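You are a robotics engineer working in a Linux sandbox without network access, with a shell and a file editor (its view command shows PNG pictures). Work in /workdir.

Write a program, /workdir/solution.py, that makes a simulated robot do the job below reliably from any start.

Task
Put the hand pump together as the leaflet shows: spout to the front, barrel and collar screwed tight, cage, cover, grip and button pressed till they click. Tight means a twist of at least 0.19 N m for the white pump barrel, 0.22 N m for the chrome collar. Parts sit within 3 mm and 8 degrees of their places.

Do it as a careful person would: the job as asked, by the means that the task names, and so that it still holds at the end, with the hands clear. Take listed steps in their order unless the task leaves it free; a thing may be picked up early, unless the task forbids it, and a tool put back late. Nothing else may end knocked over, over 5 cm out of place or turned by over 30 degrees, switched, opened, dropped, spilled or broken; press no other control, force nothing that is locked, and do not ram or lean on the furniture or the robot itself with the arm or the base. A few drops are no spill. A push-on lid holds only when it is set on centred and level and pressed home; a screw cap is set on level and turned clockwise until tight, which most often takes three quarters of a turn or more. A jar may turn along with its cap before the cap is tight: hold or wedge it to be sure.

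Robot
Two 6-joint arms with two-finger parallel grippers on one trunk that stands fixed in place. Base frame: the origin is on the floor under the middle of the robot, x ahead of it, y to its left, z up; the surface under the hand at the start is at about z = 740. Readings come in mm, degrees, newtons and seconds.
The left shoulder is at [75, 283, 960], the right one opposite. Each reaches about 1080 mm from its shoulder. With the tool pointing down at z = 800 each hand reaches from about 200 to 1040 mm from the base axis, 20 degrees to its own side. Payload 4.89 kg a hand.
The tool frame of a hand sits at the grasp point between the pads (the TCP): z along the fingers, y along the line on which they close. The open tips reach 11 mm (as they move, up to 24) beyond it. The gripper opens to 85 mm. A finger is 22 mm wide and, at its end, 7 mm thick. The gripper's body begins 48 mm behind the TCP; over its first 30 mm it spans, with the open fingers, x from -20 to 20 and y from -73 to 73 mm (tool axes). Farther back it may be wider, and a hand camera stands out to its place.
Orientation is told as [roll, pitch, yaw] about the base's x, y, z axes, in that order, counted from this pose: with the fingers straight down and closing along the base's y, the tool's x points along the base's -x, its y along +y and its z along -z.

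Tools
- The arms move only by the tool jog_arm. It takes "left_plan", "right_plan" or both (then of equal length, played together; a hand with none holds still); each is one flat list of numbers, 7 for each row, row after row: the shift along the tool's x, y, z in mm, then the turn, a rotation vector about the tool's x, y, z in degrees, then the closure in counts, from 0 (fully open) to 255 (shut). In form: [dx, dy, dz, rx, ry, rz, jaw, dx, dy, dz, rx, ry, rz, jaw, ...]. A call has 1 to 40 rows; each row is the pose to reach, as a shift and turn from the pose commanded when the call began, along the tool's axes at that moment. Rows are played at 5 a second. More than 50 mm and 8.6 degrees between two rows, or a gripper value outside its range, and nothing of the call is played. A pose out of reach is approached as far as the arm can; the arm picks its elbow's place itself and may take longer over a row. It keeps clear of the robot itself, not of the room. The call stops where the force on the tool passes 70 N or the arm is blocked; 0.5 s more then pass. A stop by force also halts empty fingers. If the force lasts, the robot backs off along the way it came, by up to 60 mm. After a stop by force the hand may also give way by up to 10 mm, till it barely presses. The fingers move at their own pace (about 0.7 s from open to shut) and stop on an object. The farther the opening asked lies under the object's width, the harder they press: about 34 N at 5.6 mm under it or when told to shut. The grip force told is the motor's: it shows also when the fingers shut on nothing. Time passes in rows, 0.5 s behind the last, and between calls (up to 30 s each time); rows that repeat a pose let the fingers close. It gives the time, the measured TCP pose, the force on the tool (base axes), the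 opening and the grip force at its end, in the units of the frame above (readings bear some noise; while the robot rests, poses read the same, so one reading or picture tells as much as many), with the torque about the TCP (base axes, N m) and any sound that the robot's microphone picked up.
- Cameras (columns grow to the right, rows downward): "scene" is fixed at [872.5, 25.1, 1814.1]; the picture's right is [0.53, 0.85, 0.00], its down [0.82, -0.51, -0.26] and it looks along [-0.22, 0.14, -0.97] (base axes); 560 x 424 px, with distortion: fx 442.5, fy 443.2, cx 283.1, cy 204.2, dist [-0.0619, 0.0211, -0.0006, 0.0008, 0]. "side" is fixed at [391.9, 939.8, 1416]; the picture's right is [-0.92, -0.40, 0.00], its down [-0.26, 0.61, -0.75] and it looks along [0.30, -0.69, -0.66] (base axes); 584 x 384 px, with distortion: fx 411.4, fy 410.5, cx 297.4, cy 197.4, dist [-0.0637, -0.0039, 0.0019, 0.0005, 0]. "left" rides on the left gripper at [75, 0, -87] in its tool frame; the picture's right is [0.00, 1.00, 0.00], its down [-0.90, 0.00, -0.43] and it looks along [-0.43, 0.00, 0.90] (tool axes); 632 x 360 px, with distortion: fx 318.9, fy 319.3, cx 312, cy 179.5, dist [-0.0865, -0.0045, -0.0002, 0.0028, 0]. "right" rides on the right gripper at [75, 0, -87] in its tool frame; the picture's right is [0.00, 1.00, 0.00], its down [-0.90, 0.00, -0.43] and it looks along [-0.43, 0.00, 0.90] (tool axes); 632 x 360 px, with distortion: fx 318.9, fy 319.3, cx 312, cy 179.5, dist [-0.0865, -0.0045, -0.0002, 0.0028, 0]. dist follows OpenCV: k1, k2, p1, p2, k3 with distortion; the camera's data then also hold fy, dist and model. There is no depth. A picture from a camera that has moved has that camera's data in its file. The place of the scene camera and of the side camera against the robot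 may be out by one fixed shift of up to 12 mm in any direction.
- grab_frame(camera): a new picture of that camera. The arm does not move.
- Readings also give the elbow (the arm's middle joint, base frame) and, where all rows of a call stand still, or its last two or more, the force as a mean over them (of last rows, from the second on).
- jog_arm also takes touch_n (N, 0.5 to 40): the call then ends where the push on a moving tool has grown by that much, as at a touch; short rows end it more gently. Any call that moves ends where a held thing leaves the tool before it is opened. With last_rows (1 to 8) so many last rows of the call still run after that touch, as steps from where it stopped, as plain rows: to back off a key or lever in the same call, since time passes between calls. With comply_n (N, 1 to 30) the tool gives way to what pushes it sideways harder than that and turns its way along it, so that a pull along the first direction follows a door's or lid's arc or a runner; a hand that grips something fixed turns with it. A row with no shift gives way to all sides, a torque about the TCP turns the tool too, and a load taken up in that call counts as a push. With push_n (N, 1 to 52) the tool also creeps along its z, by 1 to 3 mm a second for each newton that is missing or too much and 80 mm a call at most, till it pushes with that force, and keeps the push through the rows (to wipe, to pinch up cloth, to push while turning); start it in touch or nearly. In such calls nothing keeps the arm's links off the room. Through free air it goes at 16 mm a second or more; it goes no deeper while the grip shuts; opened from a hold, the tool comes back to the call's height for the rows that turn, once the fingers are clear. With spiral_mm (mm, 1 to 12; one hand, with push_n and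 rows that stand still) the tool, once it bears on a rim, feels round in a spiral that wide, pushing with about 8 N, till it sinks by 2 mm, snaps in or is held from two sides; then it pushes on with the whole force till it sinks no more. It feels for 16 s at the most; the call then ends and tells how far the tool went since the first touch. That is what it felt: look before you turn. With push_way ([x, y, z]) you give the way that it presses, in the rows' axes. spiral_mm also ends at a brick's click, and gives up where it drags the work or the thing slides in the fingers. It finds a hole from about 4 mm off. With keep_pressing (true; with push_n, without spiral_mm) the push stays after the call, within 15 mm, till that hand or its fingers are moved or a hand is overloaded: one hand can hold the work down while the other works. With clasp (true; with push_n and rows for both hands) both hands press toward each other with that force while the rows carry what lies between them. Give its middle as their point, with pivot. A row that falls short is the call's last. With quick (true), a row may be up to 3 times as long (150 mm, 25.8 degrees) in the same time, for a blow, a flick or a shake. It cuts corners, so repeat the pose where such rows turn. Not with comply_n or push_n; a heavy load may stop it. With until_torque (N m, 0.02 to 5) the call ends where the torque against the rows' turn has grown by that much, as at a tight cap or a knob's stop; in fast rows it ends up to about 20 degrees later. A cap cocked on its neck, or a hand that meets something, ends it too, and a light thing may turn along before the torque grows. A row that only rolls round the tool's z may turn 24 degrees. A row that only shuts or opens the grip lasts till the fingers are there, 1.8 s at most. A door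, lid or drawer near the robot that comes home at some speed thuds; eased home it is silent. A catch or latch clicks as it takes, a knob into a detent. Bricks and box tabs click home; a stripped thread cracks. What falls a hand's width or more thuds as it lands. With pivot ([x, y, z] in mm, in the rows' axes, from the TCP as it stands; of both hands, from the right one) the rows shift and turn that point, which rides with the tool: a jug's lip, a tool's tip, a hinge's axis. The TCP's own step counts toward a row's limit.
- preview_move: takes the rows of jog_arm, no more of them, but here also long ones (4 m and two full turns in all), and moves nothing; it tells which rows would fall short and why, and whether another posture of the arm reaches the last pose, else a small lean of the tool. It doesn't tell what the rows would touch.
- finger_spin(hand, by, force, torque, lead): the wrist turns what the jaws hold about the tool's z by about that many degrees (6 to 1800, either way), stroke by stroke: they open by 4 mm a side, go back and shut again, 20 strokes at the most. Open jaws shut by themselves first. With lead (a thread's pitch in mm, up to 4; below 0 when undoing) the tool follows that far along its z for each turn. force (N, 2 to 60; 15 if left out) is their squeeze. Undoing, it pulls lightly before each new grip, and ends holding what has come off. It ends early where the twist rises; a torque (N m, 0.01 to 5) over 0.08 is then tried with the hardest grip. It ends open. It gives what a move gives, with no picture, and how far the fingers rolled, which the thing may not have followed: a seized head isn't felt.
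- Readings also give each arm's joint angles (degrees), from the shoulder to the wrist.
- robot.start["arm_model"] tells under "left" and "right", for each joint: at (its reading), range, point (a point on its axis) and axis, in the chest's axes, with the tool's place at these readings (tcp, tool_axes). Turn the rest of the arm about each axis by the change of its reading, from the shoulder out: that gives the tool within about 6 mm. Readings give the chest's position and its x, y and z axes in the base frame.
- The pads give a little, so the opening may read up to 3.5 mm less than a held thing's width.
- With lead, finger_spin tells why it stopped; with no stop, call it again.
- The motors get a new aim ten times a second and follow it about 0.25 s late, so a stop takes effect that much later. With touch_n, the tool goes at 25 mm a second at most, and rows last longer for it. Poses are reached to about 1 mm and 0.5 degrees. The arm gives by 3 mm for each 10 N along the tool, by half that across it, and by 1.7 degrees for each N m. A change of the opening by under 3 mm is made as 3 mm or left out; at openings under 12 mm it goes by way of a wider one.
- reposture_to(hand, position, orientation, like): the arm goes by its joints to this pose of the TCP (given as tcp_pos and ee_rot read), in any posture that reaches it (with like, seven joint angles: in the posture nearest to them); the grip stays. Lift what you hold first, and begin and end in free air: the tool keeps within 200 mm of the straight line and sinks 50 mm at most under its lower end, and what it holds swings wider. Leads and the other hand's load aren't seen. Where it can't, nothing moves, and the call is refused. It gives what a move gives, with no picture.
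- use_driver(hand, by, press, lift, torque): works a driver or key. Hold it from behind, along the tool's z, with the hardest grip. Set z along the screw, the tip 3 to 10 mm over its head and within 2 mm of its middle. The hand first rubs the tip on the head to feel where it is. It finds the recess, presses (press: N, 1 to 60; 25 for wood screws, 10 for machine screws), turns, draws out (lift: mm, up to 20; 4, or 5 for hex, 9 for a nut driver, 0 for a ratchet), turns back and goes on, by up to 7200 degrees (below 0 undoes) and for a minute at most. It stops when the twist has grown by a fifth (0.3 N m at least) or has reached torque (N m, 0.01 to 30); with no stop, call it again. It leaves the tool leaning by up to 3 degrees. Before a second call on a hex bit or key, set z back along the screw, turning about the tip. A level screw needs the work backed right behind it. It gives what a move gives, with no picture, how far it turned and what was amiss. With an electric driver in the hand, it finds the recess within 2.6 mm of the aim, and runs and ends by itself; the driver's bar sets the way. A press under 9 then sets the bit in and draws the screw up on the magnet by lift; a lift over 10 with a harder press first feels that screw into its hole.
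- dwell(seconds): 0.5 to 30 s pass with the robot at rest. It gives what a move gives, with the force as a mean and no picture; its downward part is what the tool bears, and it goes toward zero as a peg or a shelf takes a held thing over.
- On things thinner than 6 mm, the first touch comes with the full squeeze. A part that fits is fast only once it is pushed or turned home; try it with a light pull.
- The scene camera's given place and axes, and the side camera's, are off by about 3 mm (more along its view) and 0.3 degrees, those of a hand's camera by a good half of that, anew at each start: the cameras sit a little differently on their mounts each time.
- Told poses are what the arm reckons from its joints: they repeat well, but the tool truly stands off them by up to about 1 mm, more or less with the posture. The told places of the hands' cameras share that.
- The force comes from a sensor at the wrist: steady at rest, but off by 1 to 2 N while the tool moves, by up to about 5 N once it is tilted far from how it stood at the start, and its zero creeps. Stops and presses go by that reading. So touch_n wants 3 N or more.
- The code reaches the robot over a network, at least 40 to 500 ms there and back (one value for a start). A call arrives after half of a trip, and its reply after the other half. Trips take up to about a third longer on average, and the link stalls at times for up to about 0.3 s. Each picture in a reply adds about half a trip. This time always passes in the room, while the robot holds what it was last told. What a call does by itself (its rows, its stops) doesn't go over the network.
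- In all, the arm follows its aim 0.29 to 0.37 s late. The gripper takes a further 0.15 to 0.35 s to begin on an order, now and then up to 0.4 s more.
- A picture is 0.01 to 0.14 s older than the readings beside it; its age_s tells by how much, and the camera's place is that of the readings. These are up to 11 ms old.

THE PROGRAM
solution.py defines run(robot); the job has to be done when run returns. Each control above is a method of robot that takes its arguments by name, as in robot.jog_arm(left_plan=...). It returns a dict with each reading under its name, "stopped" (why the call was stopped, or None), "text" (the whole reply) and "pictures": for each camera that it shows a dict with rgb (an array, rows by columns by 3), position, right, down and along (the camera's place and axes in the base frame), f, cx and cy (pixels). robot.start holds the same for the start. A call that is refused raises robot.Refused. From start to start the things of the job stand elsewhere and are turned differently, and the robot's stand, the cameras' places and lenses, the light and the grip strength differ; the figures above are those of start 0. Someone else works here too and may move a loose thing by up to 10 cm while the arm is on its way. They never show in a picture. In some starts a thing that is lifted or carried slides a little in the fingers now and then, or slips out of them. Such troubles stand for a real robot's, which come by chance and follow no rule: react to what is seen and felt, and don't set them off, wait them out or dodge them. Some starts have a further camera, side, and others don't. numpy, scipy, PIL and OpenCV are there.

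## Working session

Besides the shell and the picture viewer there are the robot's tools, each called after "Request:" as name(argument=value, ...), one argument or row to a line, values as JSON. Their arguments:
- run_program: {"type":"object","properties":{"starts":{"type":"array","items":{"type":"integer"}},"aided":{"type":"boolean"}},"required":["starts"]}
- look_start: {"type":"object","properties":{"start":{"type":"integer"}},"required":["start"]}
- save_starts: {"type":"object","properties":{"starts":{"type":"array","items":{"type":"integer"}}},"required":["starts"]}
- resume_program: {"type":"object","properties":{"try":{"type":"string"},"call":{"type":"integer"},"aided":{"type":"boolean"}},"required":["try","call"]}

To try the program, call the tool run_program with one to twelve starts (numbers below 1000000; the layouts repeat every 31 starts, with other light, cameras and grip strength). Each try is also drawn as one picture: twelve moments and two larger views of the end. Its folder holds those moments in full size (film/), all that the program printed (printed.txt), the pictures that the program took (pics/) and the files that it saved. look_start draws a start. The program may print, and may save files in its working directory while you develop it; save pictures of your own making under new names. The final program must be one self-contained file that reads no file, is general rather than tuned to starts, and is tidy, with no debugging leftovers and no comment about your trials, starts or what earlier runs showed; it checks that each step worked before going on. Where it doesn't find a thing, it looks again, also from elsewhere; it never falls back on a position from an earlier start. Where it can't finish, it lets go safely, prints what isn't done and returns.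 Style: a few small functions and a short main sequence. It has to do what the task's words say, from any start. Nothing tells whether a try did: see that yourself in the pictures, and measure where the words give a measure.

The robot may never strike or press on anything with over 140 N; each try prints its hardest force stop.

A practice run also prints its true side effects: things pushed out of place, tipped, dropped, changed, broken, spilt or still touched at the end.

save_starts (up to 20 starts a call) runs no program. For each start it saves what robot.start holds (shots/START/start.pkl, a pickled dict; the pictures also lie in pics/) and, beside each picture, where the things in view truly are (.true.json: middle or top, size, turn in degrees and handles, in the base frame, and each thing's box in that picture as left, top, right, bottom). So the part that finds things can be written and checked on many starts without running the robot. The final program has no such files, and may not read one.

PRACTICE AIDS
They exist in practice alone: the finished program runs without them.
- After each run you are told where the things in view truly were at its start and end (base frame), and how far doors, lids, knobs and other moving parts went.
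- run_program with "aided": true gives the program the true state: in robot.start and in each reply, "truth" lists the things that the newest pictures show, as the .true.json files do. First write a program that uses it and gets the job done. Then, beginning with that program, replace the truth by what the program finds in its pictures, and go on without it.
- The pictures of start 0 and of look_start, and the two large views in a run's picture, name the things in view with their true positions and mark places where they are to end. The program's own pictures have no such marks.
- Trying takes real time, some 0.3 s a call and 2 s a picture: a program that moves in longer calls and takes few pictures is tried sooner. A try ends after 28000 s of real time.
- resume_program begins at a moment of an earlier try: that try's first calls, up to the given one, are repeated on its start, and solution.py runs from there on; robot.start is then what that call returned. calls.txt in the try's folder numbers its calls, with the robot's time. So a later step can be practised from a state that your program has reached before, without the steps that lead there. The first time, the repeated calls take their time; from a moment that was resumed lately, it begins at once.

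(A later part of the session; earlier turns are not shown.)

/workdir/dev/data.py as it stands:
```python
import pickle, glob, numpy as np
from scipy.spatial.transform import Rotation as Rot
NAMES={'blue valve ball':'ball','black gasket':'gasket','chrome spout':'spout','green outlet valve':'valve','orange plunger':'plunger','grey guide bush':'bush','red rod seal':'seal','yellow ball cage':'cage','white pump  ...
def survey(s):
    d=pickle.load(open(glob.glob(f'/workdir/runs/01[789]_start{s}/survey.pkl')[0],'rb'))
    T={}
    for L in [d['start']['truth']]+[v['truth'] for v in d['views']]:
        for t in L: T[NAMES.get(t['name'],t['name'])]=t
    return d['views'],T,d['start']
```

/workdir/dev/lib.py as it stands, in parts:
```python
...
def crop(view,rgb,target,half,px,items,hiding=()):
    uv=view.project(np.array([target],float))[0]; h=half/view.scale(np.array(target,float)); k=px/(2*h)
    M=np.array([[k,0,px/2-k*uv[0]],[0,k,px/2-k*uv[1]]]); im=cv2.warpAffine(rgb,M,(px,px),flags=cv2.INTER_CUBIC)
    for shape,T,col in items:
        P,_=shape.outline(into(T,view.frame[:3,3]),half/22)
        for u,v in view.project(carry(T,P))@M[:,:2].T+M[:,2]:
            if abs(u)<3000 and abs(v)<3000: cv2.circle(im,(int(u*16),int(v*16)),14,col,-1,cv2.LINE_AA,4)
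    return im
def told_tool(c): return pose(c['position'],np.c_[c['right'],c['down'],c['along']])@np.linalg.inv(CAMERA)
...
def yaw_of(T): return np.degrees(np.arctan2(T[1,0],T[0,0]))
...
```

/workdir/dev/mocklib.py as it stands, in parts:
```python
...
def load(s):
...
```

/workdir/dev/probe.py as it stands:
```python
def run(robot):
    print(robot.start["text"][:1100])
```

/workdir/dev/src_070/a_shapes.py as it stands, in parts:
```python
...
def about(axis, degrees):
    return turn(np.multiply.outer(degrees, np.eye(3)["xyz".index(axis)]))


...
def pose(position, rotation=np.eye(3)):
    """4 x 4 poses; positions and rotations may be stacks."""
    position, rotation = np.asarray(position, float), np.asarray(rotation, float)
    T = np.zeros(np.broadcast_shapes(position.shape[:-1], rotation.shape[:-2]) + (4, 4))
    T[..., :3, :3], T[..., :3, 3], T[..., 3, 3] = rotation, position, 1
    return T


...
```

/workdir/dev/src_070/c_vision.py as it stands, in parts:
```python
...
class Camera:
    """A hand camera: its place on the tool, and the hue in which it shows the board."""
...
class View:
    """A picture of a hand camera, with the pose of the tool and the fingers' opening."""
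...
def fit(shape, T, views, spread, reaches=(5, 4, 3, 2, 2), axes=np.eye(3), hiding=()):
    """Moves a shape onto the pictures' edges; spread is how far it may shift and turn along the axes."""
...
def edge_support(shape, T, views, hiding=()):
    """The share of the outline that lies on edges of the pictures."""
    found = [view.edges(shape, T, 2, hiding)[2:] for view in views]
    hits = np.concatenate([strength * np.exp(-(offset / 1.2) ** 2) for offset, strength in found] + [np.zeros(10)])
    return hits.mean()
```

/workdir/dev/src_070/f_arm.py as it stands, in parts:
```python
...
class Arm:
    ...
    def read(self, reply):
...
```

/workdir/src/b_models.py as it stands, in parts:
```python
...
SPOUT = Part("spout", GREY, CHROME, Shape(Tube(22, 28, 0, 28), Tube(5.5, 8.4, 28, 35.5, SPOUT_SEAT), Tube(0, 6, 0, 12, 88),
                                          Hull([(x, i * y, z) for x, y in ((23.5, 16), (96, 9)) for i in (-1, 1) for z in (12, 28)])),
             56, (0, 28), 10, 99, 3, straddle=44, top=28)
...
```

```bash
cd /workdir; sed -n '180,210p;466,520p' runs/071_start2063/calls.txt | cut -c1-220
```

```text
180 425.2 s jog_arm
181 427.6 s jog_arm
182 429.9 s jog_arm
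183 431.1 s jog_arm
184 432.9 s jog_arm
185 437.0 s jog_arm
186 437.4 s grab_frame
187 439.2 s jog_arm
188 442.3 s jog_arm
189 511.9 s finger_spin
190 513.5 s jog_arm
191 517.2 s jog_arm
192 518.6 s jog_arm
193 522.3 s jog_arm
194 523.9 s jog_arm
195 525.5 s jog_arm
196 527.2 s jog_arm
197 530.6 s jog_arm
198 548.6 s finger_spin
199 550.2 s jog_arm
200 553.6 s jog_arm
201 557.0 s jog_arm
202 558.6 s jog_arm
203 559.8 s jog_arm
204 561.1 s jog_arm
205 562.3 s jog_arm
206 563.9 s jog_arm
207 565.6 s jog_arm
208 568.1 s jog_arm
209 568.4 s grab_frame
210 574.2 s jog_arm
466 1192.0 s jog_arm
467 1193.8 s jog_arm
468 1199.2 s jog_arm
469 1199.6 s grab_frame
470 1201.4 s jog_arm
471 1205.7 s jog_arm
472 1275.9 s finger_spin
473 1277.5 s jog_arm
474 1281.5 s jog_arm
475 1282.9 s jog_arm
476 1287.8 s jog_arm
477 1289.4 s jog_arm
478 1291.4 s jog_arm
479 1293.3 s jog_arm
480 1293.6 s grab_frame
481 1298.5 s jog_arm
482 1298.9 s grab_frame
483 1304.6 s jog_arm
484 1308.2 s jog_arm
485 1308.6 s grab_frame
486 1315.0 s jog_arm
487 1319.2 s jog_arm
488 1320.8 s jog_arm
489 1322.2 s jog_arm
490 1323.8 s jog_arm
491 1325.4 s jog_arm
492 1327.8 s jog_arm
493 1328.2 s grab_frame
494 1333.1 s jog_arm
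495 1333.5 s grab_frame
496 1338.9 s jog_arm
497 1342.8 s jog_arm
498 1343.1 s grab_frame
499 1350.0 s jog_arm
500 1353.5 s jog_arm
501 1371.9 s finger_spin
502 1373.6 s jog_arm
503 1377.2 s jog_arm
504 1380.6 s jog_arm
505 1382.5 s jog_arm
506 1383.7 s jog_arm
507 1385.3 s jog_arm
508 1386.9 s jog_arm
509 1388.8 s jog_arm
510 1389.2 s grab_frame
511 1394.5 s jog_arm
512 1394.9 s grab_frame
513 1398.0 s jog_arm
514 1398.4 s grab_frame
515 1403.1 s jog_arm
516 1403.5 s grab_frame
517 1409.2 s jog_arm
518 1411.0 s jog_arm
519 1411.4 s grab_frame
520 1415.1 s jog_arm
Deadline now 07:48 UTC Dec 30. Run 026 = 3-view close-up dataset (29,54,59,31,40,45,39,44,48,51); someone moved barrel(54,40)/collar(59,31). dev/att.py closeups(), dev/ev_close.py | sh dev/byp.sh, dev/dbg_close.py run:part
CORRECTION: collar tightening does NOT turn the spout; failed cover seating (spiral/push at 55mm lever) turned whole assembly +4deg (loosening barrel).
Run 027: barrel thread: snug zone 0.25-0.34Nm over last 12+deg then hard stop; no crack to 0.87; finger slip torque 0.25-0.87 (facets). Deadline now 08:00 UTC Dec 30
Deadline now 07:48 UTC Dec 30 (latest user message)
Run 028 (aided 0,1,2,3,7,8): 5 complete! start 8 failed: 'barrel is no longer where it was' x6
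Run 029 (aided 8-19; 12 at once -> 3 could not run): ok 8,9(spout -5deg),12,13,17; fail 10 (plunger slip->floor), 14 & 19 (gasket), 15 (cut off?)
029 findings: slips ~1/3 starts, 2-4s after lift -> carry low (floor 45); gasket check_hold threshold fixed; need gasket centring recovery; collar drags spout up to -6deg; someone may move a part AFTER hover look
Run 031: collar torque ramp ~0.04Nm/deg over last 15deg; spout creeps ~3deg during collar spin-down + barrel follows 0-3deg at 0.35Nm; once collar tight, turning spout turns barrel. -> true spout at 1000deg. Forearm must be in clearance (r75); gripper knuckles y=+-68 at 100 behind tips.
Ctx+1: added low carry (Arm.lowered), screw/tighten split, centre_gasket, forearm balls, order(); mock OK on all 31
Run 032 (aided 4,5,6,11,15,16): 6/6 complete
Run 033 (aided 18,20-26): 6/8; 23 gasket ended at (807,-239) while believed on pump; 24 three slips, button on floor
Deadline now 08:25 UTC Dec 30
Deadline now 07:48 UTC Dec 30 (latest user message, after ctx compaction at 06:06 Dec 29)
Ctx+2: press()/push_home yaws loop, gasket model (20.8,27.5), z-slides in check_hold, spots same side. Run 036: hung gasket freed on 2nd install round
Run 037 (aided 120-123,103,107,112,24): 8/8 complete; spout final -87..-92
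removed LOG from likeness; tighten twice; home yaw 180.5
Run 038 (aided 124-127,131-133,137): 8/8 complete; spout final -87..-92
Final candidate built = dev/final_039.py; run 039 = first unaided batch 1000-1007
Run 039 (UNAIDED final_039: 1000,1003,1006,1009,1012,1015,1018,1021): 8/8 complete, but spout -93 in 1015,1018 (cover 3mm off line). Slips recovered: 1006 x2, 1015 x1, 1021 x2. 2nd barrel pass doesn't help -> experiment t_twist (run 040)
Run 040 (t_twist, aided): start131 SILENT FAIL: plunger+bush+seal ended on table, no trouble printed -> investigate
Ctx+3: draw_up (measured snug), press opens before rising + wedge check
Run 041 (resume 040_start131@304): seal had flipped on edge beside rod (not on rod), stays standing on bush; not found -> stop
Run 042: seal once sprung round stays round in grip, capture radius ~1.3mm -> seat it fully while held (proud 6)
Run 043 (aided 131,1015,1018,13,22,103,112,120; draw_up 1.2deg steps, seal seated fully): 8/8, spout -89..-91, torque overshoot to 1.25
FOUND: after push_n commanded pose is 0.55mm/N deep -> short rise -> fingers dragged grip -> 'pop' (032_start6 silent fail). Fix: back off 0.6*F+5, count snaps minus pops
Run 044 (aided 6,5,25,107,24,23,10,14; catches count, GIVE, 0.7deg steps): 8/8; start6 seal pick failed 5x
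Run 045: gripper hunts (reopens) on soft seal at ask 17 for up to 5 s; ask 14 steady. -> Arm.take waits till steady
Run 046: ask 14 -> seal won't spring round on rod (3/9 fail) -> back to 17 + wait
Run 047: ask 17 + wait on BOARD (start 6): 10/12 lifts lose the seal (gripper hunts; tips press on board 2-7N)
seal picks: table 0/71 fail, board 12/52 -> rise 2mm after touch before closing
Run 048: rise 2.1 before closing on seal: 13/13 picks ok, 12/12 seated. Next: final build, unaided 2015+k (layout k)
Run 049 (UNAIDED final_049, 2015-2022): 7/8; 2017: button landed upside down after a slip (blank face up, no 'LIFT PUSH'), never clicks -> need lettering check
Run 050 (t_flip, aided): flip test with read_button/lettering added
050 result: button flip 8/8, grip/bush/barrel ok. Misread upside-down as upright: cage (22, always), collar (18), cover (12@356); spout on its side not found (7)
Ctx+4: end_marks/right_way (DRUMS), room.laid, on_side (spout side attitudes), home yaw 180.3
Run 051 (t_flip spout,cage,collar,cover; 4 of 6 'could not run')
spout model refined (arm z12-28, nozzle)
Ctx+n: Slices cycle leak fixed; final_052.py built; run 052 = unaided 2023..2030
```

```bash
cd /workdir; cmp solution.py dev/final_070.py && echo same; cp dev/probe.py solution.py
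```

```text
same
```

Request:
resume_program(
  try="071_start2063",
  call=198,
)

```text
start 2063: the program ran to its end; ended at 549 s after 0 calls; force stops 0; side effects: none; picture: runs/072_start2063/film.png
truly, at the start (base frame, mm): blue valve ball middle [678.0, -110.0, 756.0], turned -20.0 degrees; black gasket middle [628.0, 111.0, 742.0], turned -164.0 degrees; chrome spout middle [670.0, 552.0, 758.0], turned 14.0 degrees; green outlet valve middle [963.0, -86.0, 757.0], turned 62.0 degrees; orange plunger middle [593.0, 15.0, 789.0], turned 171.0 degrees; grey guide bush middle [773.0, -197.0, 748.0], turned -131.0 degrees; red rod seal middle [908.0, -163.0, 747.0], turned -115.0 degrees; yellow ball cage middle [711.0, -8.0, 759.0], turned -142.0 degrees; white pump barrel middle [652.0, 293.0, 767.0], turned -171.0 degrees; chrome valve cover middle [787.0, -103.0, 759.0], turned -92.0 degrees; chrome collar middle [857.0, 50.0, 765.0], turned -92.0 degrees; black ribbed grip middle [668.0, 385.0, 750.0], turned -129.0 degrees; grey grip button middle [859.0, -30.0, 763.0], turned -92.0 degrees
truly, at the end (base frame, mm): blue valve ball middle [744.0, 180.0, 809.0], turned 16.0 degrees; black gasket middle [628.0, 111.0, 742.0], turned -164.0 degrees; chrome spout middle [670.0, 552.0, 758.0], turned 14.0 degrees; green outlet valve middle [963.0, -86.0, 757.0], turned 62.0 degrees; orange plunger middle [593.0, 15.0, 789.0], turned 171.0 degrees; grey guide bush middle [773.0, -197.0, 748.0], turned -131.0 degrees; red rod seal middle [908.0, -163.0, 747.0], turned -115.0 degrees; yellow ball cage middle [744.0, 180.0, 811.0], turned -118.0 degrees; white pump barrel middle [744.0, 180.0, 835.0], turned 88.0 degrees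; chrome valve cover middle [787.0, -103.0, 759.0], turned -92.0 degrees; chrome collar middle [857.0, 50.0, 765.0], turned -92.0 degrees; black ribbed grip middle [668.0, 385.0, 750.0], turned -129.0 degrees; grey grip button middle [859.0, -30.0, 763.0], turned -92.0 degrees; small draining board middle [824.0, -24.0, 750.0], turned -92.0 degrees; hand pump leaflet middle [888.0, 420.0, 873.0], turned -90.0 degrees
t: 548.6
left_tcp_pos: [744.2, 178.7, 873.9]
left_ee_rot: [-0.1, -0.1, -68.6]
left_contact_force: [-0.1, 1.2, 0.1]
left_mean force: [-0.08, 1.25, 0.18]
left_ft_torque: [-0.16, 0.04, 0.01]
left_grip_width: 58.4
left_grasp_force: 0.1
left_joint angles: [8.7, 38.3, 0.0, 78.6, 116.8, 89.9, -59.8]
left_elbow: [319.1, 373.0, 1294.1]
right_tcp_pos: [519.4, -539.4, 1060.0]
right_ee_rot: [-0.1, 0.0, 0.1]
right_contact_force: [-0.4, 0.3, 0.0]
right_mean force: [-0.39, 0.14, 0.18]
right_ft_torque: [-0.01, -0.08, -0.01]
right_grip_width: 85.2
right_grasp_force: 0.1
right_joint angles: [-30.9, -3.8, 0.0, 105.9, 102.1, 90.0, -31.1]
right_elbow: [38.9, -399.9, 1384.1]
chest position: [0.0, 0.1, 960.1]
chest axes: [[1.0, 0.0, 0.0], [0.0, 1.0, 0.0], [0.0, 0.0, 1.0]]
fingers rolled: 112.0
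strokes: 3
stopped: the twist at the wrist rose to the torque asked for
```

Request:
resume_program(
  try="071_start2063",
  call=207,
)

```text
start 2063: the program ran to its end; ended at 566 s after 0 calls; force stops 0; side effects: none; picture: runs/073_start2063/film.png
truly, at the start (base frame, mm): blue valve ball middle [678.0, -110.0, 756.0], turned -20.0 degrees; black gasket middle [628.0, 111.0, 742.0], turned -164.0 degrees; chrome spout middle [670.0, 552.0, 758.0], turned 14.0 degrees; green outlet valve middle [963.0, -86.0, 757.0], turned 62.0 degrees; orange plunger middle [593.0, 15.0, 789.0], turned 171.0 degrees; grey guide bush middle [773.0, -197.0, 748.0], turned -131.0 degrees; red rod seal middle [908.0, -163.0, 747.0], turned -115.0 degrees; yellow ball cage middle [711.0, -8.0, 759.0], turned -142.0 degrees; white pump barrel middle [652.0, 293.0, 767.0], turned -171.0 degrees; chrome valve cover middle [787.0, -103.0, 759.0], turned -92.0 degrees; chrome collar middle [857.0, 50.0, 765.0], turned -92.0 degrees; black ribbed grip middle [668.0, 385.0, 750.0], turned -129.0 degrees; grey grip button middle [859.0, -30.0, 763.0], turned -92.0 degrees
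truly, at the end (base frame, mm): black gasket middle [628.0, 111.0, 742.0], turned -164.0 degrees; chrome spout middle [670.0, 552.0, 758.0], turned 14.0 degrees; green outlet valve middle [963.0, -86.0, 757.0], turned 62.0 degrees; orange plunger middle [593.0, 15.0, 789.0], turned 171.0 degrees; grey guide bush middle [773.0, -197.0, 748.0], turned -131.0 degrees; red rod seal middle [908.0, -163.0, 747.0], turned -115.0 degrees; white pump barrel middle [744.0, 180.0, 835.0], turned 87.0 degrees; chrome valve cover middle [787.0, -103.0, 759.0], turned -92.0 degrees; chrome collar middle [857.0, 50.0, 765.0], turned -92.0 degrees; black ribbed grip middle [668.0, 385.0, 750.0], turned -129.0 degrees; grey grip button middle [859.0, -30.0, 763.0], turned -92.0 degrees; small draining board middle [824.0, -24.0, 750.0], turned -92.0 degrees; hand pump leaflet middle [888.0, 420.0, 873.0], turned -90.0 degrees
t: 565.6
left_tcp_pos: [743.3, 180.2, 914.6]
left_ee_rot: [0.0, -0.1, -2.1]
left_contact_force: [-0.4, 0.6, -0.6]
left_ft_torque: [-0.1, -0.02, 0.0]
left_grip_width: 56.8
left_grasp_force: 0.0
left_joint angles: [8.7, 35.7, 0.0, 76.5, 112.4, 90.0, 6.6]
left_elbow: [303.9, 375.9, 1305.1]
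right_tcp_pos: [519.6, -539.4, 1060.2]
right_ee_rot: [-0.1, 0.0, 0.1]
right_contact_force: [0.1, 0.2, -0.1]
right_ft_torque: [-0.01, -0.02, -0.02]
right_grip_width: 85.2
right_grasp_force: 0.0
right_joint angles: [-30.9, -3.8, 0.0, 105.9, 102.1, 90.0, -31.1]
right_elbow: [40.0, -399.9, 1384.0]
left joints allow a turn about the tool's z of: [180.0, -160.0]
chest position: [0.0, 0.1, 960.1]
chest axes: [[1.0, 0.0, 0.0], [0.0, 1.0, 0.0], [0.0, 0.0, 1.0]]
```

Request:
resume_program(
  try="071_start2063",
  call=498,
)

```text
start 2063: the program ran to its end; ended at 1280 s after 0 calls; force stops 0; side effects: hp spout on the floor; picture: runs/074_start2063/film.png
truly, at the start (base frame, mm): blue valve ball middle [678.0, -110.0, 756.0], turned -20.0 degrees; black gasket middle [628.0, 111.0, 742.0], turned -164.0 degrees; chrome spout middle [670.0, 552.0, 758.0], turned 14.0 degrees; green outlet valve middle [963.0, -86.0, 757.0], turned 62.0 degrees; orange plunger middle [593.0, 15.0, 789.0], turned 171.0 degrees; grey guide bush middle [773.0, -197.0, 748.0], turned -131.0 degrees; red rod seal middle [908.0, -163.0, 747.0], turned -115.0 degrees; yellow ball cage middle [711.0, -8.0, 759.0], turned -142.0 degrees; white pump barrel middle [652.0, 293.0, 767.0], turned -171.0 degrees; chrome valve cover middle [787.0, -103.0, 759.0], turned -92.0 degrees; chrome collar middle [857.0, 50.0, 765.0], turned -92.0 degrees; black ribbed grip middle [668.0, 385.0, 750.0], turned -129.0 degrees; grey grip button middle [859.0, -30.0, 763.0], turned -92.0 degrees
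truly, at the end (base frame, mm): black gasket middle [745.0, 181.0, 837.0], turned -153.0 degrees; chrome spout middle [248.0, 71.0, 22.0], turned -173.0 degrees; green outlet valve middle [963.0, -86.0, 757.0], turned 62.0 degrees; orange plunger middle [592.0, 17.0, 789.0], turned 175.0 degrees; grey guide bush middle [773.0, -197.0, 748.0], turned -131.0 degrees; red rod seal middle [615.0, -18.0, 742.0], turned 179.0 degrees; white pump barrel middle [744.0, 180.0, 835.0], turned 88.0 degrees; chrome valve cover middle [787.0, -103.0, 759.0], turned -92.0 degrees; chrome collar middle [857.0, 50.0, 765.0], turned -92.0 degrees; black ribbed grip middle [668.0, 385.0, 750.0], turned -129.0 degrees; grey grip button middle [859.0, -30.0, 763.0], turned -92.0 degrees
taken
```

Request:
resume_program(
  try="071_start2063",
  call=514,
)

```text
start 2063: the program ran to its end; ended at 1321 s after 0 calls; force stops 0; side effects: hp spout on the floor; picture: runs/075_start2063/film.png
truly, at the start (base frame, mm): blue valve ball middle [678.0, -110.0, 756.0], turned -20.0 degrees; black gasket middle [628.0, 111.0, 742.0], turned -164.0 degrees; chrome spout middle [670.0, 552.0, 758.0], turned 14.0 degrees; green outlet valve middle [963.0, -86.0, 757.0], turned 62.0 degrees; orange plunger middle [593.0, 15.0, 789.0], turned 171.0 degrees; grey guide bush middle [773.0, -197.0, 748.0], turned -131.0 degrees; red rod seal middle [908.0, -163.0, 747.0], turned -115.0 degrees; yellow ball cage middle [711.0, -8.0, 759.0], turned -142.0 degrees; white pump barrel middle [652.0, 293.0, 767.0], turned -171.0 degrees; chrome valve cover middle [787.0, -103.0, 759.0], turned -92.0 degrees; chrome collar middle [857.0, 50.0, 765.0], turned -92.0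 degrees; black ribbed grip middle [668.0, 385.0, 750.0], turned -129.0 degrees; grey grip button middle [859.0, -30.0, 763.0], turned -92.0 degrees
truly, at the end (base frame, mm): black gasket middle [745.0, 181.0, 837.0], turned -153.0 degrees; chrome spout middle [247.0, 71.0, 22.0], turned -173.0 degrees; green outlet valve middle [963.0, -86.0, 757.0], turned 62.0 degrees; orange plunger middle [592.0, 17.0, 789.0], turned 175.0 degrees; grey guide bush middle [773.0, -197.0, 748.0], turned -131.0 degrees; red rod seal middle [615.0, -18.0, 742.0], turned 179.0 degrees; white pump barrel middle [744.0, 180.0, 835.0], turned 88.0 degrees; chrome valve cover middle [787.0, -103.0, 759.0], turned -92.0 degrees; chrome collar middle [857.0, 50.0, 765.0], turned -92.0 degrees; black ribbed grip middle [668.0, 385.0, 750.0], turned -129.0 degrees; grey grip button middle [859.0, -30.0, 763.0], turned -92.0 degrees
taken
```

```bash
cd /workdir; cp dev/final_070.py solution.py; ls runs/071_start2063 runs/071_start2063/film; ls runs/071_start2063/pics | tail -70 | tr '\n' ' '; cat runs/071_start2063/pics/$(ls runs/071_start2063/pics | grep json | tail -1); cat dev/lib.py | head -60
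```

```text
runs/071_start2063:
calls.txt
film
film.png
pics
printed.txt
solution.py

runs/071_start2063/film:
00_0s.png
01_35s.png
02_106s.png
03_159s.png
04_232s.png
05_361s.png
06_580s.png
07_903s.png
08_1059s.png
09_1276s.png
10_1569s.png
11_1770s.png
549_left.json 549_left.png 552_left.json 552_left.png 565_left.json 565_left.png 567_left.json 567_left.png 569_left.json 569_left.png 571_left.json 571_left.png 574_left.json 574_left.png 577_left.json 577_left.png 580_right.json 580_right.png 587_right.json 587_right.png 594_left.json 594_left.png 596_left.json 596_left.png 599_left.json 599_left.png 601_left.json 601_left.png 609_left.json 609_left.png 619_left.json 619_left.png 621_left.json 621_left.png 624_left.json 624_left.png 626_left.json 626_left.png 633_left.json 633_left.png 650_left.json 650_left.png 652_left.json 652_left.png 655_left.json 655_left.png 657_left.json 657_left.png 664_left.json 664_left.png 681_left.json 681_left.png 683_left.json 683_left.png 686_left.json 686_left.png 688_left.json 688_left.png 695_left.json 695_left.png 701_left.json 701_left.png 703_left.json 703_left.png 706_left.json 706_left.png 708_left.json 708_left.png 716_left.json 716_left.png {"position": [669.7, 181.1, 1070.2], "right": [0.0029, 1.0, -0.003], "down": [0.904, -0.0014, 0.4275], "along": [0.4275, -0.0039, -0.904], "f": 318.9, "cx": 312.0, "cy": 179.5, "fy": 319.3, "dist": [-0.0865, -0.0045, -0.0002, 0.0028, 0], "model": "radial", "age_s": 0.041}import sys,glob,pickle,time; sys.path[:0]=['/workdir/dev']
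exec(''.join(open(f).read() for f in sorted(glob.glob('/workdir/src/[a-y]_*.py'))))
from PIL import Image
from viz import sheet
from data import survey as load_survey
np.set_printoptions(precision=2,suppress=True,linewidth=170)
def crop(view,rgb,target,half,px,items,hiding=()):
    uv=view.project(np.array([target],float))[0]; h=half/view.scale(np.array(target,float)); k=px/(2*h)
    M=np.array([[k,0,px/2-k*uv[0]],[0,k,px/2-k*uv[1]]]); im=cv2.warpAffine(rgb,M,(px,px),flags=cv2.INTER_CUBIC)
    for shape,T,col in items:
        P,_=shape.outline(into(T,view.frame[:3,3]),half/22)
        for u,v in view.project(carry(T,P))@M[:,:2].T+M[:,2]:
            if abs(u)<3000 and abs(v)<3000: cv2.circle(im,(int(u*16),int(v*16)),14,col,-1,cv2.LINE_AA,4)
    return im
def told_tool(c): return pose(c['position'],np.c_[c['right'],c['down'],c['along']])@np.linalg.inv(CAMERA)
def survey_views(s):
    V,T,st=load_survey(s); cams={'left':Camera(),'right':Camera()}
    views=[]
    for c in V:
        v=View(c,cams[c['side']],pose(c['p'],c['R']),c['w']); v.rgb=c['rgb']; v.side=c['side']; views.append(v)
    for side in cams: cams[side].balance([v for v in views if v.side==side])
    return views,T
def yaw_of(T): return np.degrees(np.arctan2(T[1,0],T[0,0]))
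def room_views(s):
    views,T=survey_views(s); r=pickle.load(open(f'/workdir/dev/rooms/room{s}.pkl','rb'))
    for v in views: v.camera.mount=r['mounts'][v.side]; v.seen[v.cover(LEAFLET,r['leaf'],4)]=UNSEEN; v.seen[v.cover(BASE,r['base'],2)]=UNSEEN
    allowed=np.all(abs(into(r['table'],level(AREA,TABLE))[...,:2])<r['half']+2,-1)
    for o,h in r['others']: allowed&=AREA[...,1]<o[1,3]-h[1]-3
    ground=lambda xy: TABLE+8*(BOARD.distance(into(r['board'],level(xy,TABLE+4)))<0)
    return views,T,allowed,ground,r
PART={p.name:p for p in PARTS}
def recorded(run):
    """views (dict by call number) and room of a logged run"""
    d=pickle.load(open(f'/workdir/runs/{run}/rec.pkl','rb')); room=Room(); cams={'left':Camera(),'right':Camera()}; views={}
    if d['snaps']:
        s=d['snaps'][min(d['snaps'])]
        room.base,room.leaflet,room.table,room.tops=s['base'],s['leaflet'],s['table'],s['tops']
        room.fixtures=[(Shape(*[Tube(*b) if isinstance(b,tuple) else Hull(b) for b in bs]),U) for bs,U in s['fixtures']]
        room.parts={PART[k]:U for k,U in s['parts'].items()}
        for c,e in zip(cams.values(),s['arms']): c.mount,c.tint=e['mount'],e['tint']
    class Lazy(dict):
        def __missing__(self,n):
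            e=info[n]; pic=dict(e['pic']); pic['rgb']=cv2.imdecode(pic['rgb'],1)
            v=View(pic,cams[e['side']],e['tool'],e['width']); v.rgb=pic['rgb']; v.info=e
            at(n); self[n]=room.hide(v); return v
    info={e['n']:e for e in d['views']}
    def at(n):
        room.parts={PART[k]:U for k,U in info[n]['parts'].items()}
        ks=[k for k in d['snaps'] if k<n]; room.fitted=[PART[k] for k in d['snaps'][max(ks)]['fitted']] if ks else []
    return Lazy(),info,room,at
```

```bash
cd /workdir; cat > dev/spoutang.py <<'EOF'
# measure the spout's angle in a run's own pictures, with the told camera poses
import sys,json,glob,os
exec(open('/workdir/dev/lib.py').read())
run=sys.argv[1]; axis=np.array([float(sys.argv[2]),float(sys.argv[3])]); ns=[int(a) for a in sys.argv[4:]]
ims=[]
for n in ns:
    f=glob.glob(f'/workdir/runs/{run}/pics/{n:03d}_*.json')[0]; c=json.load(open(f)); rgb=np.array(Image.open(f[:-4]+'png').convert('RGB'))
    c['rgb']=rgb; cam=Camera(); v=View(c,cam,told_tool(c),85)
    best=None
    for a in np.arange(-30,30.1,3):
        T=fit(SPOUT.shape,pose([*axis,839],about('z',180+a)),[v],(2,2,0.5,0.01,0.01,3))
        s=edge_support(SPOUT.shape,T,[v])
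        if best is None or s>best[0]: best=(s,T)
    s,T=best; print(n,'support %.2f'%s,T[:3,3],'angle off %.1f'%((yaw_of(T)%360)-180))
    ims.append(crop(v,rgb,[axis[0]-40,axis[1],865],75,330,[(SPOUT.shape,T,(255,0,0))]))
rows=[np.hstack(ims[i:i+3]+[ims[0]*0]*(3-len(ims[i:i+3]))) for i in range(0,len(ims),3)]
Image.fromarray(np.vstack(rows)).save('/workdir/pics/spoutang.png')
EOF
python3 dev/spoutang.py 071_start2063 744 180 480 482 485 493 495 498 510 512 514
```

```text
480 support 0.00 [744. 180. 839.] angle off -30.0
482 support 0.00 [744. 180. 839.] angle off -30.0
485 support 0.00 [744. 180. 839.] angle off -30.0Traceback (most recent call last):
  File "/workdir/dev/spoutang.py", line 7, in <module>
    f=glob.glob(f'/workdir/runs/{run}/pics/{n:03d}_*.json')[0]; c=json.load(open(f)); rgb=np.array(Image.open(f[:-4]+'png').convert('RGB'))
      ~~~~~~~~~~~~~~~~~~~~~~~~~~~~~~~~~~~~~~~~~~~~~~~~~~~~~^^^
IndexError: list index out of range
```

View /workdir/pics/spoutang.png

```text
The path /workdir/pics/spoutang.png does not exist. Please provide a valid path.
```

```bash
cd /workdir; ls runs/071_start2063/pics | grep png | tr '\n' ' '; grep -c grab_frame runs/071_start2063/calls.txt; wc -l runs/071_start2063/calls.txt; head -5 runs/071_start2063/calls.txt; grep -n "class View" -A42 src/c_vision.py
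```

```text
000_left.png 000_right.png 000_scene.png 000_side.png 004_right.png 006_right.png 009_right.png 011_right.png 015_left.png 018_left.png 020_left.png 023_left.png 025_left.png 028_left.png 031_left.png 033_left.png 036_left.png 039_left.png 041_left.png 044_left.png 048_right.png 051_right.png 053_right.png 056_right.png 058_right.png 061_right.png 064_right.png 066_right.png 068_right.png 071_right.png 075_left.png 077_left.png 080_left.png 082_left.png 084_left.png 087_left.png 090_left.png 092_left.png 095_left.png 097_left.png 107_left.png 118_left.png 121_left.png 123_left.png 125_left.png 134_left.png 152_left.png 154_left.png 158_left.png 160_left.png 171_left.png 174_left.png 177_left.png 179_left.png 182_left.png 184_left.png 186_left.png 188_left.png 191_left.png 193_left.png 201_left.png 207_left.png 210_left.png 213_left.png 215_left.png 223_left.png 248_left.png 250_left.png 253_left.png 255_left.png 262_left.png 282_left.png 285_left.png 288_left.png 290_left.png 298_left.png 300_left.png 304_left.png 306_left.png 308_left.png 310_left.png 312_left.png 314_left.png 317_left.png 319_left.png 328_left.png 330_left.png 333_left.png 336_left.png 343_left.png 354_left.png 357_left.png 360_left.png 362_left.png 369_left.png 380_left.png 382_left.png 385_left.png 387_left.png 395_left.png 401_left.png 403_left.png 406_left.png 408_left.png 416_left.png 427_left.png 429_left.png 431_left.png 435_right.png 443_right.png 450_left.png 452_left.png 455_left.png 458_left.png 467_left.png 469_left.png 472_left.png 474_left.png 476_left.png 478_left.png 480_left.png 482_left.png 485_left.png 487_left.png 495_left.png 507_left.png 509_left.png 513_left.png 515_left.png 522_left.png 534_left.png 536_left.png 539_left.png 547_left.png 549_left.png 552_left.png 565_left.png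 567_left.png 569_left.png 571_left.png 574_left.png 577_left.png 580_right.png 587_right.png 594_left.png 596_left.png 599_left.png 601_left.png 609_left.png 619_left.png 621_left.png 624_left.png 626_left.png 633_left.png 650_left.png 652_left.png 655_left.png 657_left.png 664_left.png 681_left.png 683_left.png 686_left.png 688_left.png 695_left.png 701_left.png 703_left.png 706_left.png 708_left.png 716_left.png 165
669 runs/071_start2063/calls.txt
1 2.9 s jog_arm
2 5.6 s jog_arm
3 6.0 s grab_frame
4 8.4 s jog_arm
5 8.9 s grab_frame
31:class View:
32-    """A picture of a hand camera, with the pose of the tool and the fingers' opening."""
33-
34-    def __init__(self, picture, camera, tool, width):
35-        self.camera, self.tool, self.fingers = camera, tool, fingers(width)
36-        self.focal, self.centre = np.array([picture["f"], picture["fy"]]), np.array([picture["cx"], picture["cy"]])
37-        self.lens = picture["dist"]
38-        rgb = picture["rgb"].astype(np.float32)
39-        self.tones = np.sqrt(cv2.GaussianBlur(rgb, (0, 0), 0.7) / 255 + 0.01)
40-        logs = cv2.GaussianBlur(np.log(rgb + 2), (0, 0), 0.7)
41-        self.hue, self.light = logs[..., ::2] - logs[..., 1:2], logs[..., 1].copy()
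42-        self.glare = logs.min(-1) > np.log(225)
43-        self.free = ~self.cover(self.fingers, tool, 2)
44-        self.label()
45-
46-    @property
47-    def frame(self):
48-        return self.tool @ self.camera.mount
49-
50-    def label(self):
51-        red, blue = np.moveaxis(self.hue - self.camera.tint.astype(np.float32), -1, 0)
52-        labels = np.argmin([(red - r) ** 2 + 0.36 * (blue - b) ** 2 for r, b in HUES.tolist()], 0)
53-        self.seen = np.select([~self.free, self.glare], [UNSEEN, GREY], labels).astype(np.uint8)
54-
55-    def contrast(self):
56-        """How much of an edge runs through each pixel, from 0 to 1."""
57-        rise = sum(np.sum(np.gradient(self.tones, axis=axis) ** 2, -1) for axis in (0, 1))
58-        return cv2.GaussianBlur(rise / (rise + 0.02 ** 2) * self.free, (0, 0), 1)
59-
60-    def bend(self, x, y):
61-        k1, k2, p1, p2 = map(float, self.lens[:4])
62-        r2 = np.minimum(x * x + y * y, 2.5)
63-        s = 1 + (k1 + k2 * r2) * r2 + 2 * p1 * y + 2 * p2 * x
64-        return np.stack([x * s + p2 * r2, y * s + p1 * r2], -1)
65-
66-    def project(self, points):
67-        frame = self.frame
68-        x, y, z = frame[:3, :3].T @ np.reshape(points, (-1, 3)).T - (frame[:3, 3] @ frame[:3, :3])[:, None]
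69-        z = np.maximum(z, 1)
70-        return (self.bend(x / z, y / z) * self.focal + self.centre).reshape(np.shape(points)[:-1] + (2,))
71-
72-    def cover(self, shape, T, grow):
73-        """The pixels that a shape takes up."""
```

```bash
cd /workdir; python3 - <<'EOF'
import glob,os
calls=[l.split() for l in open('runs/071_start2063/calls.txt')]
g=[(int(c[0]),c[1]) for c in calls if c[-1]=='grab_frame']
p=sorted(os.path.basename(f) for f in glob.glob('runs/071_start2063/pics/*.png'))[4:]
print(len(g),len(p))
for a,b in zip(g,p):
    if 455<a[0]<530: print(a,b)
EOF
sed -n 1,30p src/c_vision.py; sed -n 74,207p src/c_vision.py
```

```text
165 165
(457, '1168.2') 509_left.png
(460, '1177.5') 513_left.png
(462, '1184.5') 515_left.png
(469, '1199.6') 522_left.png
(480, '1293.6') 534_left.png
(482, '1298.9') 536_left.png
(485, '1308.6') 539_left.png
(493, '1328.2') 547_left.png
(495, '1333.5') 549_left.png
(498, '1343.1') 552_left.png
(510, '1389.2') 565_left.png
(512, '1394.9') 567_left.png
(514, '1398.4') 569_left.png
(516, '1403.5') 571_left.png
(519, '1411.4') 574_left.png
(521, '1415.5') 577_left.png
(524, '1432.3') 580_right.png


# ---------------------------------------------------------------- pictures

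CAMERA = pose([75, 0, -87], np.array([[0, 1, 0], [-0.9027, 0, -0.4303], [-0.4303, 0, 0.9027]]).T)


def sample(image, uv, how=cv2.INTER_LINEAR, outside=0):
    flat = np.ascontiguousarray(uv, np.float32).reshape(-1, 2)
    rows = np.resize(flat, (len(flat) // 1024 + 1, 1024, 2))
    out = cv2.remap(image, rows, None, how, borderMode=cv2.BORDER_CONSTANT, borderValue=outside)
    return out.reshape((-1,) + image.shape[2:])[:len(flat)].reshape(uv.shape[:-1] + image.shape[2:])


class Camera:
    """A hand camera: its place on the tool, and the hue in which it shows the board."""

    def __init__(self):
        self.mount, self.tint = CAMERA, np.zeros(2)

    def balance(self, views):
        hues = np.vstack([view.hue[::4, ::4][view.free[::4, ::4]] for view in views])
        self.tint = np.median(hues[hues[:, 0] - hues[:, 1] > 0.55], 0) - HUES[WOOD]
        for spread in (0.15, 0.08):
            near = hues[norm(hues - self.tint) < spread]
            self.tint = np.median(near, 0) if len(near) > 500 else self.tint
        for view in views:
            view.label()


        mask = np.zeros(self.light.shape, np.uint8)
        for body in shape.bodies:
            ends, t = carry(T, body.corners), np.linspace(0, 1, 6)[:, None, None, None]
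            points = (ends[:, None] * t + ends[None] * (1 - t)).reshape(-1, 3)
            points = points[into(self.frame, points)[:, 2] > 15]
            if len(points):
                cv2.fillConvexPoly(mask, cv2.convexHull(self.project(points).round().clip(-2e3, 2e3).astype(np.int32)), 1)
        return cv2.dilate(mask, np.ones((2 * grow + 1, 2 * grow + 1))) > 0

    def colours(self, points):
        return sample(self.seen, self.project(points), cv2.INTER_NEAREST, UNSEEN)

    def lightness(self, points):
        return sample(self.light, self.project(points), outside=5)

    def scale(self, point):
        """Millimetres to a pixel at a point."""
        return norm(point - self.frame[:3, 3]) / self.focal[0]

    def outline(self, shape, T, border, hiding=()):
        """The points of a shape's outline that show, with their pixels and the normals in the picture."""
        eye, middle = self.frame[:3, 3], carry(T, shape.middle)
        P, along = shape.outline(into(T, eye), max(2.2 * self.scale(middle), shape.radius / 25))
        P, along = carry(T, P), along @ T[:3, :3].T
        uv = self.project(P)
        shows = np.all((uv > border) & (uv < np.array(self.light.shape[::-1]) - border - 1), 1)
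        for other, where in hiding:
            shows &= ~other.blocks(into(where, P), into(where, eye))
        if not self.clear(uv[shows]):
            shows &= ~self.fingers.blocks(into(self.tool, P), into(self.tool, eye), -0.5)
        P, uv = P[shows], uv[shows]
        return P, uv, unit(self.project(P + 0.1 * along[shows]) - uv)[:, ::-1] * [1, -1]

    def overlay(self, shape, T, shifts):
        """How well the outline lies on edges after each of some shifts of the shape."""
        P, _, normal = self.outline(shape, T, 2)
        uv = self.project(P + shifts[:, None])
        rise = np.sum((sample(self.tones, uv + 0.6 * normal) - sample(self.tones, uv - 0.6 * normal)) ** 2, -1)
        return np.sum(rise / (rise + 0.03 ** 2), 1) / (len(P) + 1)

    def edges(self, shape, T, reach, hiding):
        """Looks across the shape's outline for edges: points, normals, offsets (pixels) and strengths."""
        P, uv, normal = self.outline(shape, T, reach + 2, hiding)
        steps = np.arange(-reach - 1, reach + 1.01, 0.5)
        tones = sample(self.tones, uv[:, None] + steps[:, None] * normal[:, None])
        rise = norm(tones[:, 2:] - tones[:, :-2])
        peaks = rise[:, 1:-1] * (rise[:, 1:-1] >= np.maximum(rise[:, 2:], rise[:, :-2]))
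        k = np.argmax(np.sqrt(peaks) * np.exp(-0.7 * (steps[2:-2] / reach) ** 2), 1)
        before, at, after = (rise[np.arange(len(k)), k + i] for i in range(3))
        offset = steps[k + 2] + (0.25 * (after - before) / np.maximum(2 * at - before - after, 1e-6)).clip(-0.5, 0.5)
        strength = peaks[np.arange(len(k)), k] ** 2
        return P, normal, offset, strength / (strength + 0.02 ** 2)

    def clear(self, uv):
        return not len(uv) or self.free[uv[:, 1].astype(int), uv[:, 0].astype(int)].all()

    def sensitivity(self, P, normal):
        """Pixels along the normal for each millimetre that the points shift."""
        uv = self.project(P)
        return np.stack([np.sum((self.project(P + 0.1 * axis) - uv) * normal, 1) for axis in np.eye(3)], 1) * 10


def nudge(T, step, pivot):
    """A pose after a small shift (mm) and turn (degrees) about a pivot."""
    R = turn(step[3:])
    return pose(pivot + step[:3] - R @ pivot, R) @ T


def levers(arms, J):
    return np.c_[J, np.radians(np.cross(arms, J))]


def edge_equations(view, shape, T, reach, hiding=()):
    """Weighted rows that tie a shift and turn of the shape to the edges in a view."""
    P, normal, offset, strength = view.edges(shape, T, reach, hiding)
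    J = view.sensitivity(P, normal)
    weight = 0.5 * np.sqrt(strength / (1 + (2.5 * offset / reach) ** 2))
    return P, J * weight[:, None], offset * weight


def fit(shape, T, views, spread, reaches=(5, 4, 3, 2, 2), axes=np.eye(3), hiding=()):
    """Moves a shape onto the pictures' edges; spread is how far it may shift and turn along the axes."""
    prior = np.kron(np.eye(2), axes.T) / np.array(spread, float)[:, None]
    moved = np.zeros(6)
    for reach in reaches:
        pivot, rows, wanted = carry(T, shape.middle), [prior], [-prior @ moved]
        for view in views:
            P, J, offset = edge_equations(view, shape, T, reach, hiding)
            rows.append(levers(P - pivot, J))
            wanted.append(offset)
        step = np.linalg.lstsq(np.vstack(rows), np.concatenate(wanted), rcond=None)[0]
        T, moved = nudge(T, step, pivot), moved + step
    return T


def centre_camera(shape, T, views):
    """Searches the sideways shifts of a thing and of the camera on its hand that suit views from all round."""
    span, options = np.arange(-14, 14.1, 0.7), grid(*[np.arange(-7, 7.1, 1)] * 4)
    score = 0
    for view in views:
        scores = view.overlay(shape, T, grid(span, span, [0])).reshape(len(span), -1).astype(np.float32)
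        shifts = options[:, :2] - options[:, 2:] @ view.tool[:2, :2].T
        score = score + sample(cv2.GaussianBlur(scores, (0, 0), 0.7), (shifts[:, ::-1] - span[0]) / 0.7)
    thing, camera = np.c_[options[score.argmax()].reshape(2, 2), np.zeros(2)]
    views[0].camera.mount = shifted(views[0].camera.mount, camera)
    return shifted(T, thing)


def calibrate(shapes, poses, views, reaches):
    """Fits the cameras' mounts together with the poses of things that stand on the table."""
    cameras = list(dict.fromkeys(view.camera for view in views))
    prior = np.diag(1 / np.array([2, 2, 2, 0.2, 0.2, 0.2] * len(cameras) + [20, 20, 0.1, 0.02, 0.02, 10] * len(shapes)))
    for reach in reaches:
        moved = [departure(camera.mount, CAMERA) for camera in cameras] + [np.eye(6)[2] * (T[2, 3] - TABLE) for T in poses]
        rows, wanted = [prior], [-prior @ np.concatenate(moved)]
        for view, (k, shape) in itertools.product(views, enumerate(shapes)):
            P, J, offset = edge_equations(view, shape, poses[k], reach)
            row, on_tool = np.zeros((len(P), len(moved), 6)), J @ view.tool[:3, :3]
            row[:, len(cameras) + k] = levers(P - poses[k][:3, 3], J)
            row[:, cameras.index(view.camera)] = -levers(into(view.tool, P) - view.camera.mount[:3, 3], on_tool)
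            rows.append(row.reshape(-1, len(prior)))
            wanted.append(offset)
        steps = np.linalg.lstsq(np.vstack(rows), np.concatenate(wanted), rcond=None)[0].reshape(-1, 6)
        for camera, step in zip(cameras, steps):
            camera.mount = nudge(camera.mount, step, camera.mount[:3, 3])
        poses = [nudge(T, step, T[:3, 3]) for T, step in zip(poses, steps[len(cameras):])]
    return poses


def edge_support(shape, T, views, hiding=()):
    """The share of the outline that lies on edges of the pictures."""
    found = [view.edges(shape, T, 2, hiding)[2:] for view in views]
    hits = np.concatenate([strength * np.exp(-(offset / 1.2) ** 2) for offset, strength in found] + [np.zeros(10)])
    return hits.mean()
```

```bash
cd /workdir; python3 dev/spoutang.py 071_start2063 744 180 534 536 539 547 549 552 565 567 569; grep -n "def home" -A8 src/e_room.py
```

```text
534 support 0.49 [743.02 179.36 839.05] angle off -6.1
536 support 0.52 [745.37 179.96 838.79] angle off -6.3
539 support 0.34 [744.71 180.24 838.69] angle off -3.6
547 support 0.48 [743.29 180.26 838.99] angle off 0.1
549 support 0.47 [745.18 179.   838.72] angle off 0.8
552 support 0.46 [745.31 180.21 838.56] angle off -0.3
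565 support 0.50 [743.87 179.96 839.05] angle off -10.3
567 support 0.37 [744.78 180.38 838.7 ] angle off -10.8
569 support 0.57 [745.87 180.66 838.67] angle off -10.8
120:    def home(self, part):
121-        """The pose of a part in the finished pump."""
122-        T = shifted(self.base, part.seat * UP)
123-        if part in (VALVE, COVER):
124-            T[:2, 3] = carry(self.parts[SPOUT], [SPOUT_SEAT, 0, 0])[:2]
125-        return T @ pose([0, 0, 0], about("z", 180.3 * (part is SPOUT)))
126-
127-    def standoff(self, part):
128-        """How high a part stands over its place on the pump; infinite if it is elsewhere."""
```

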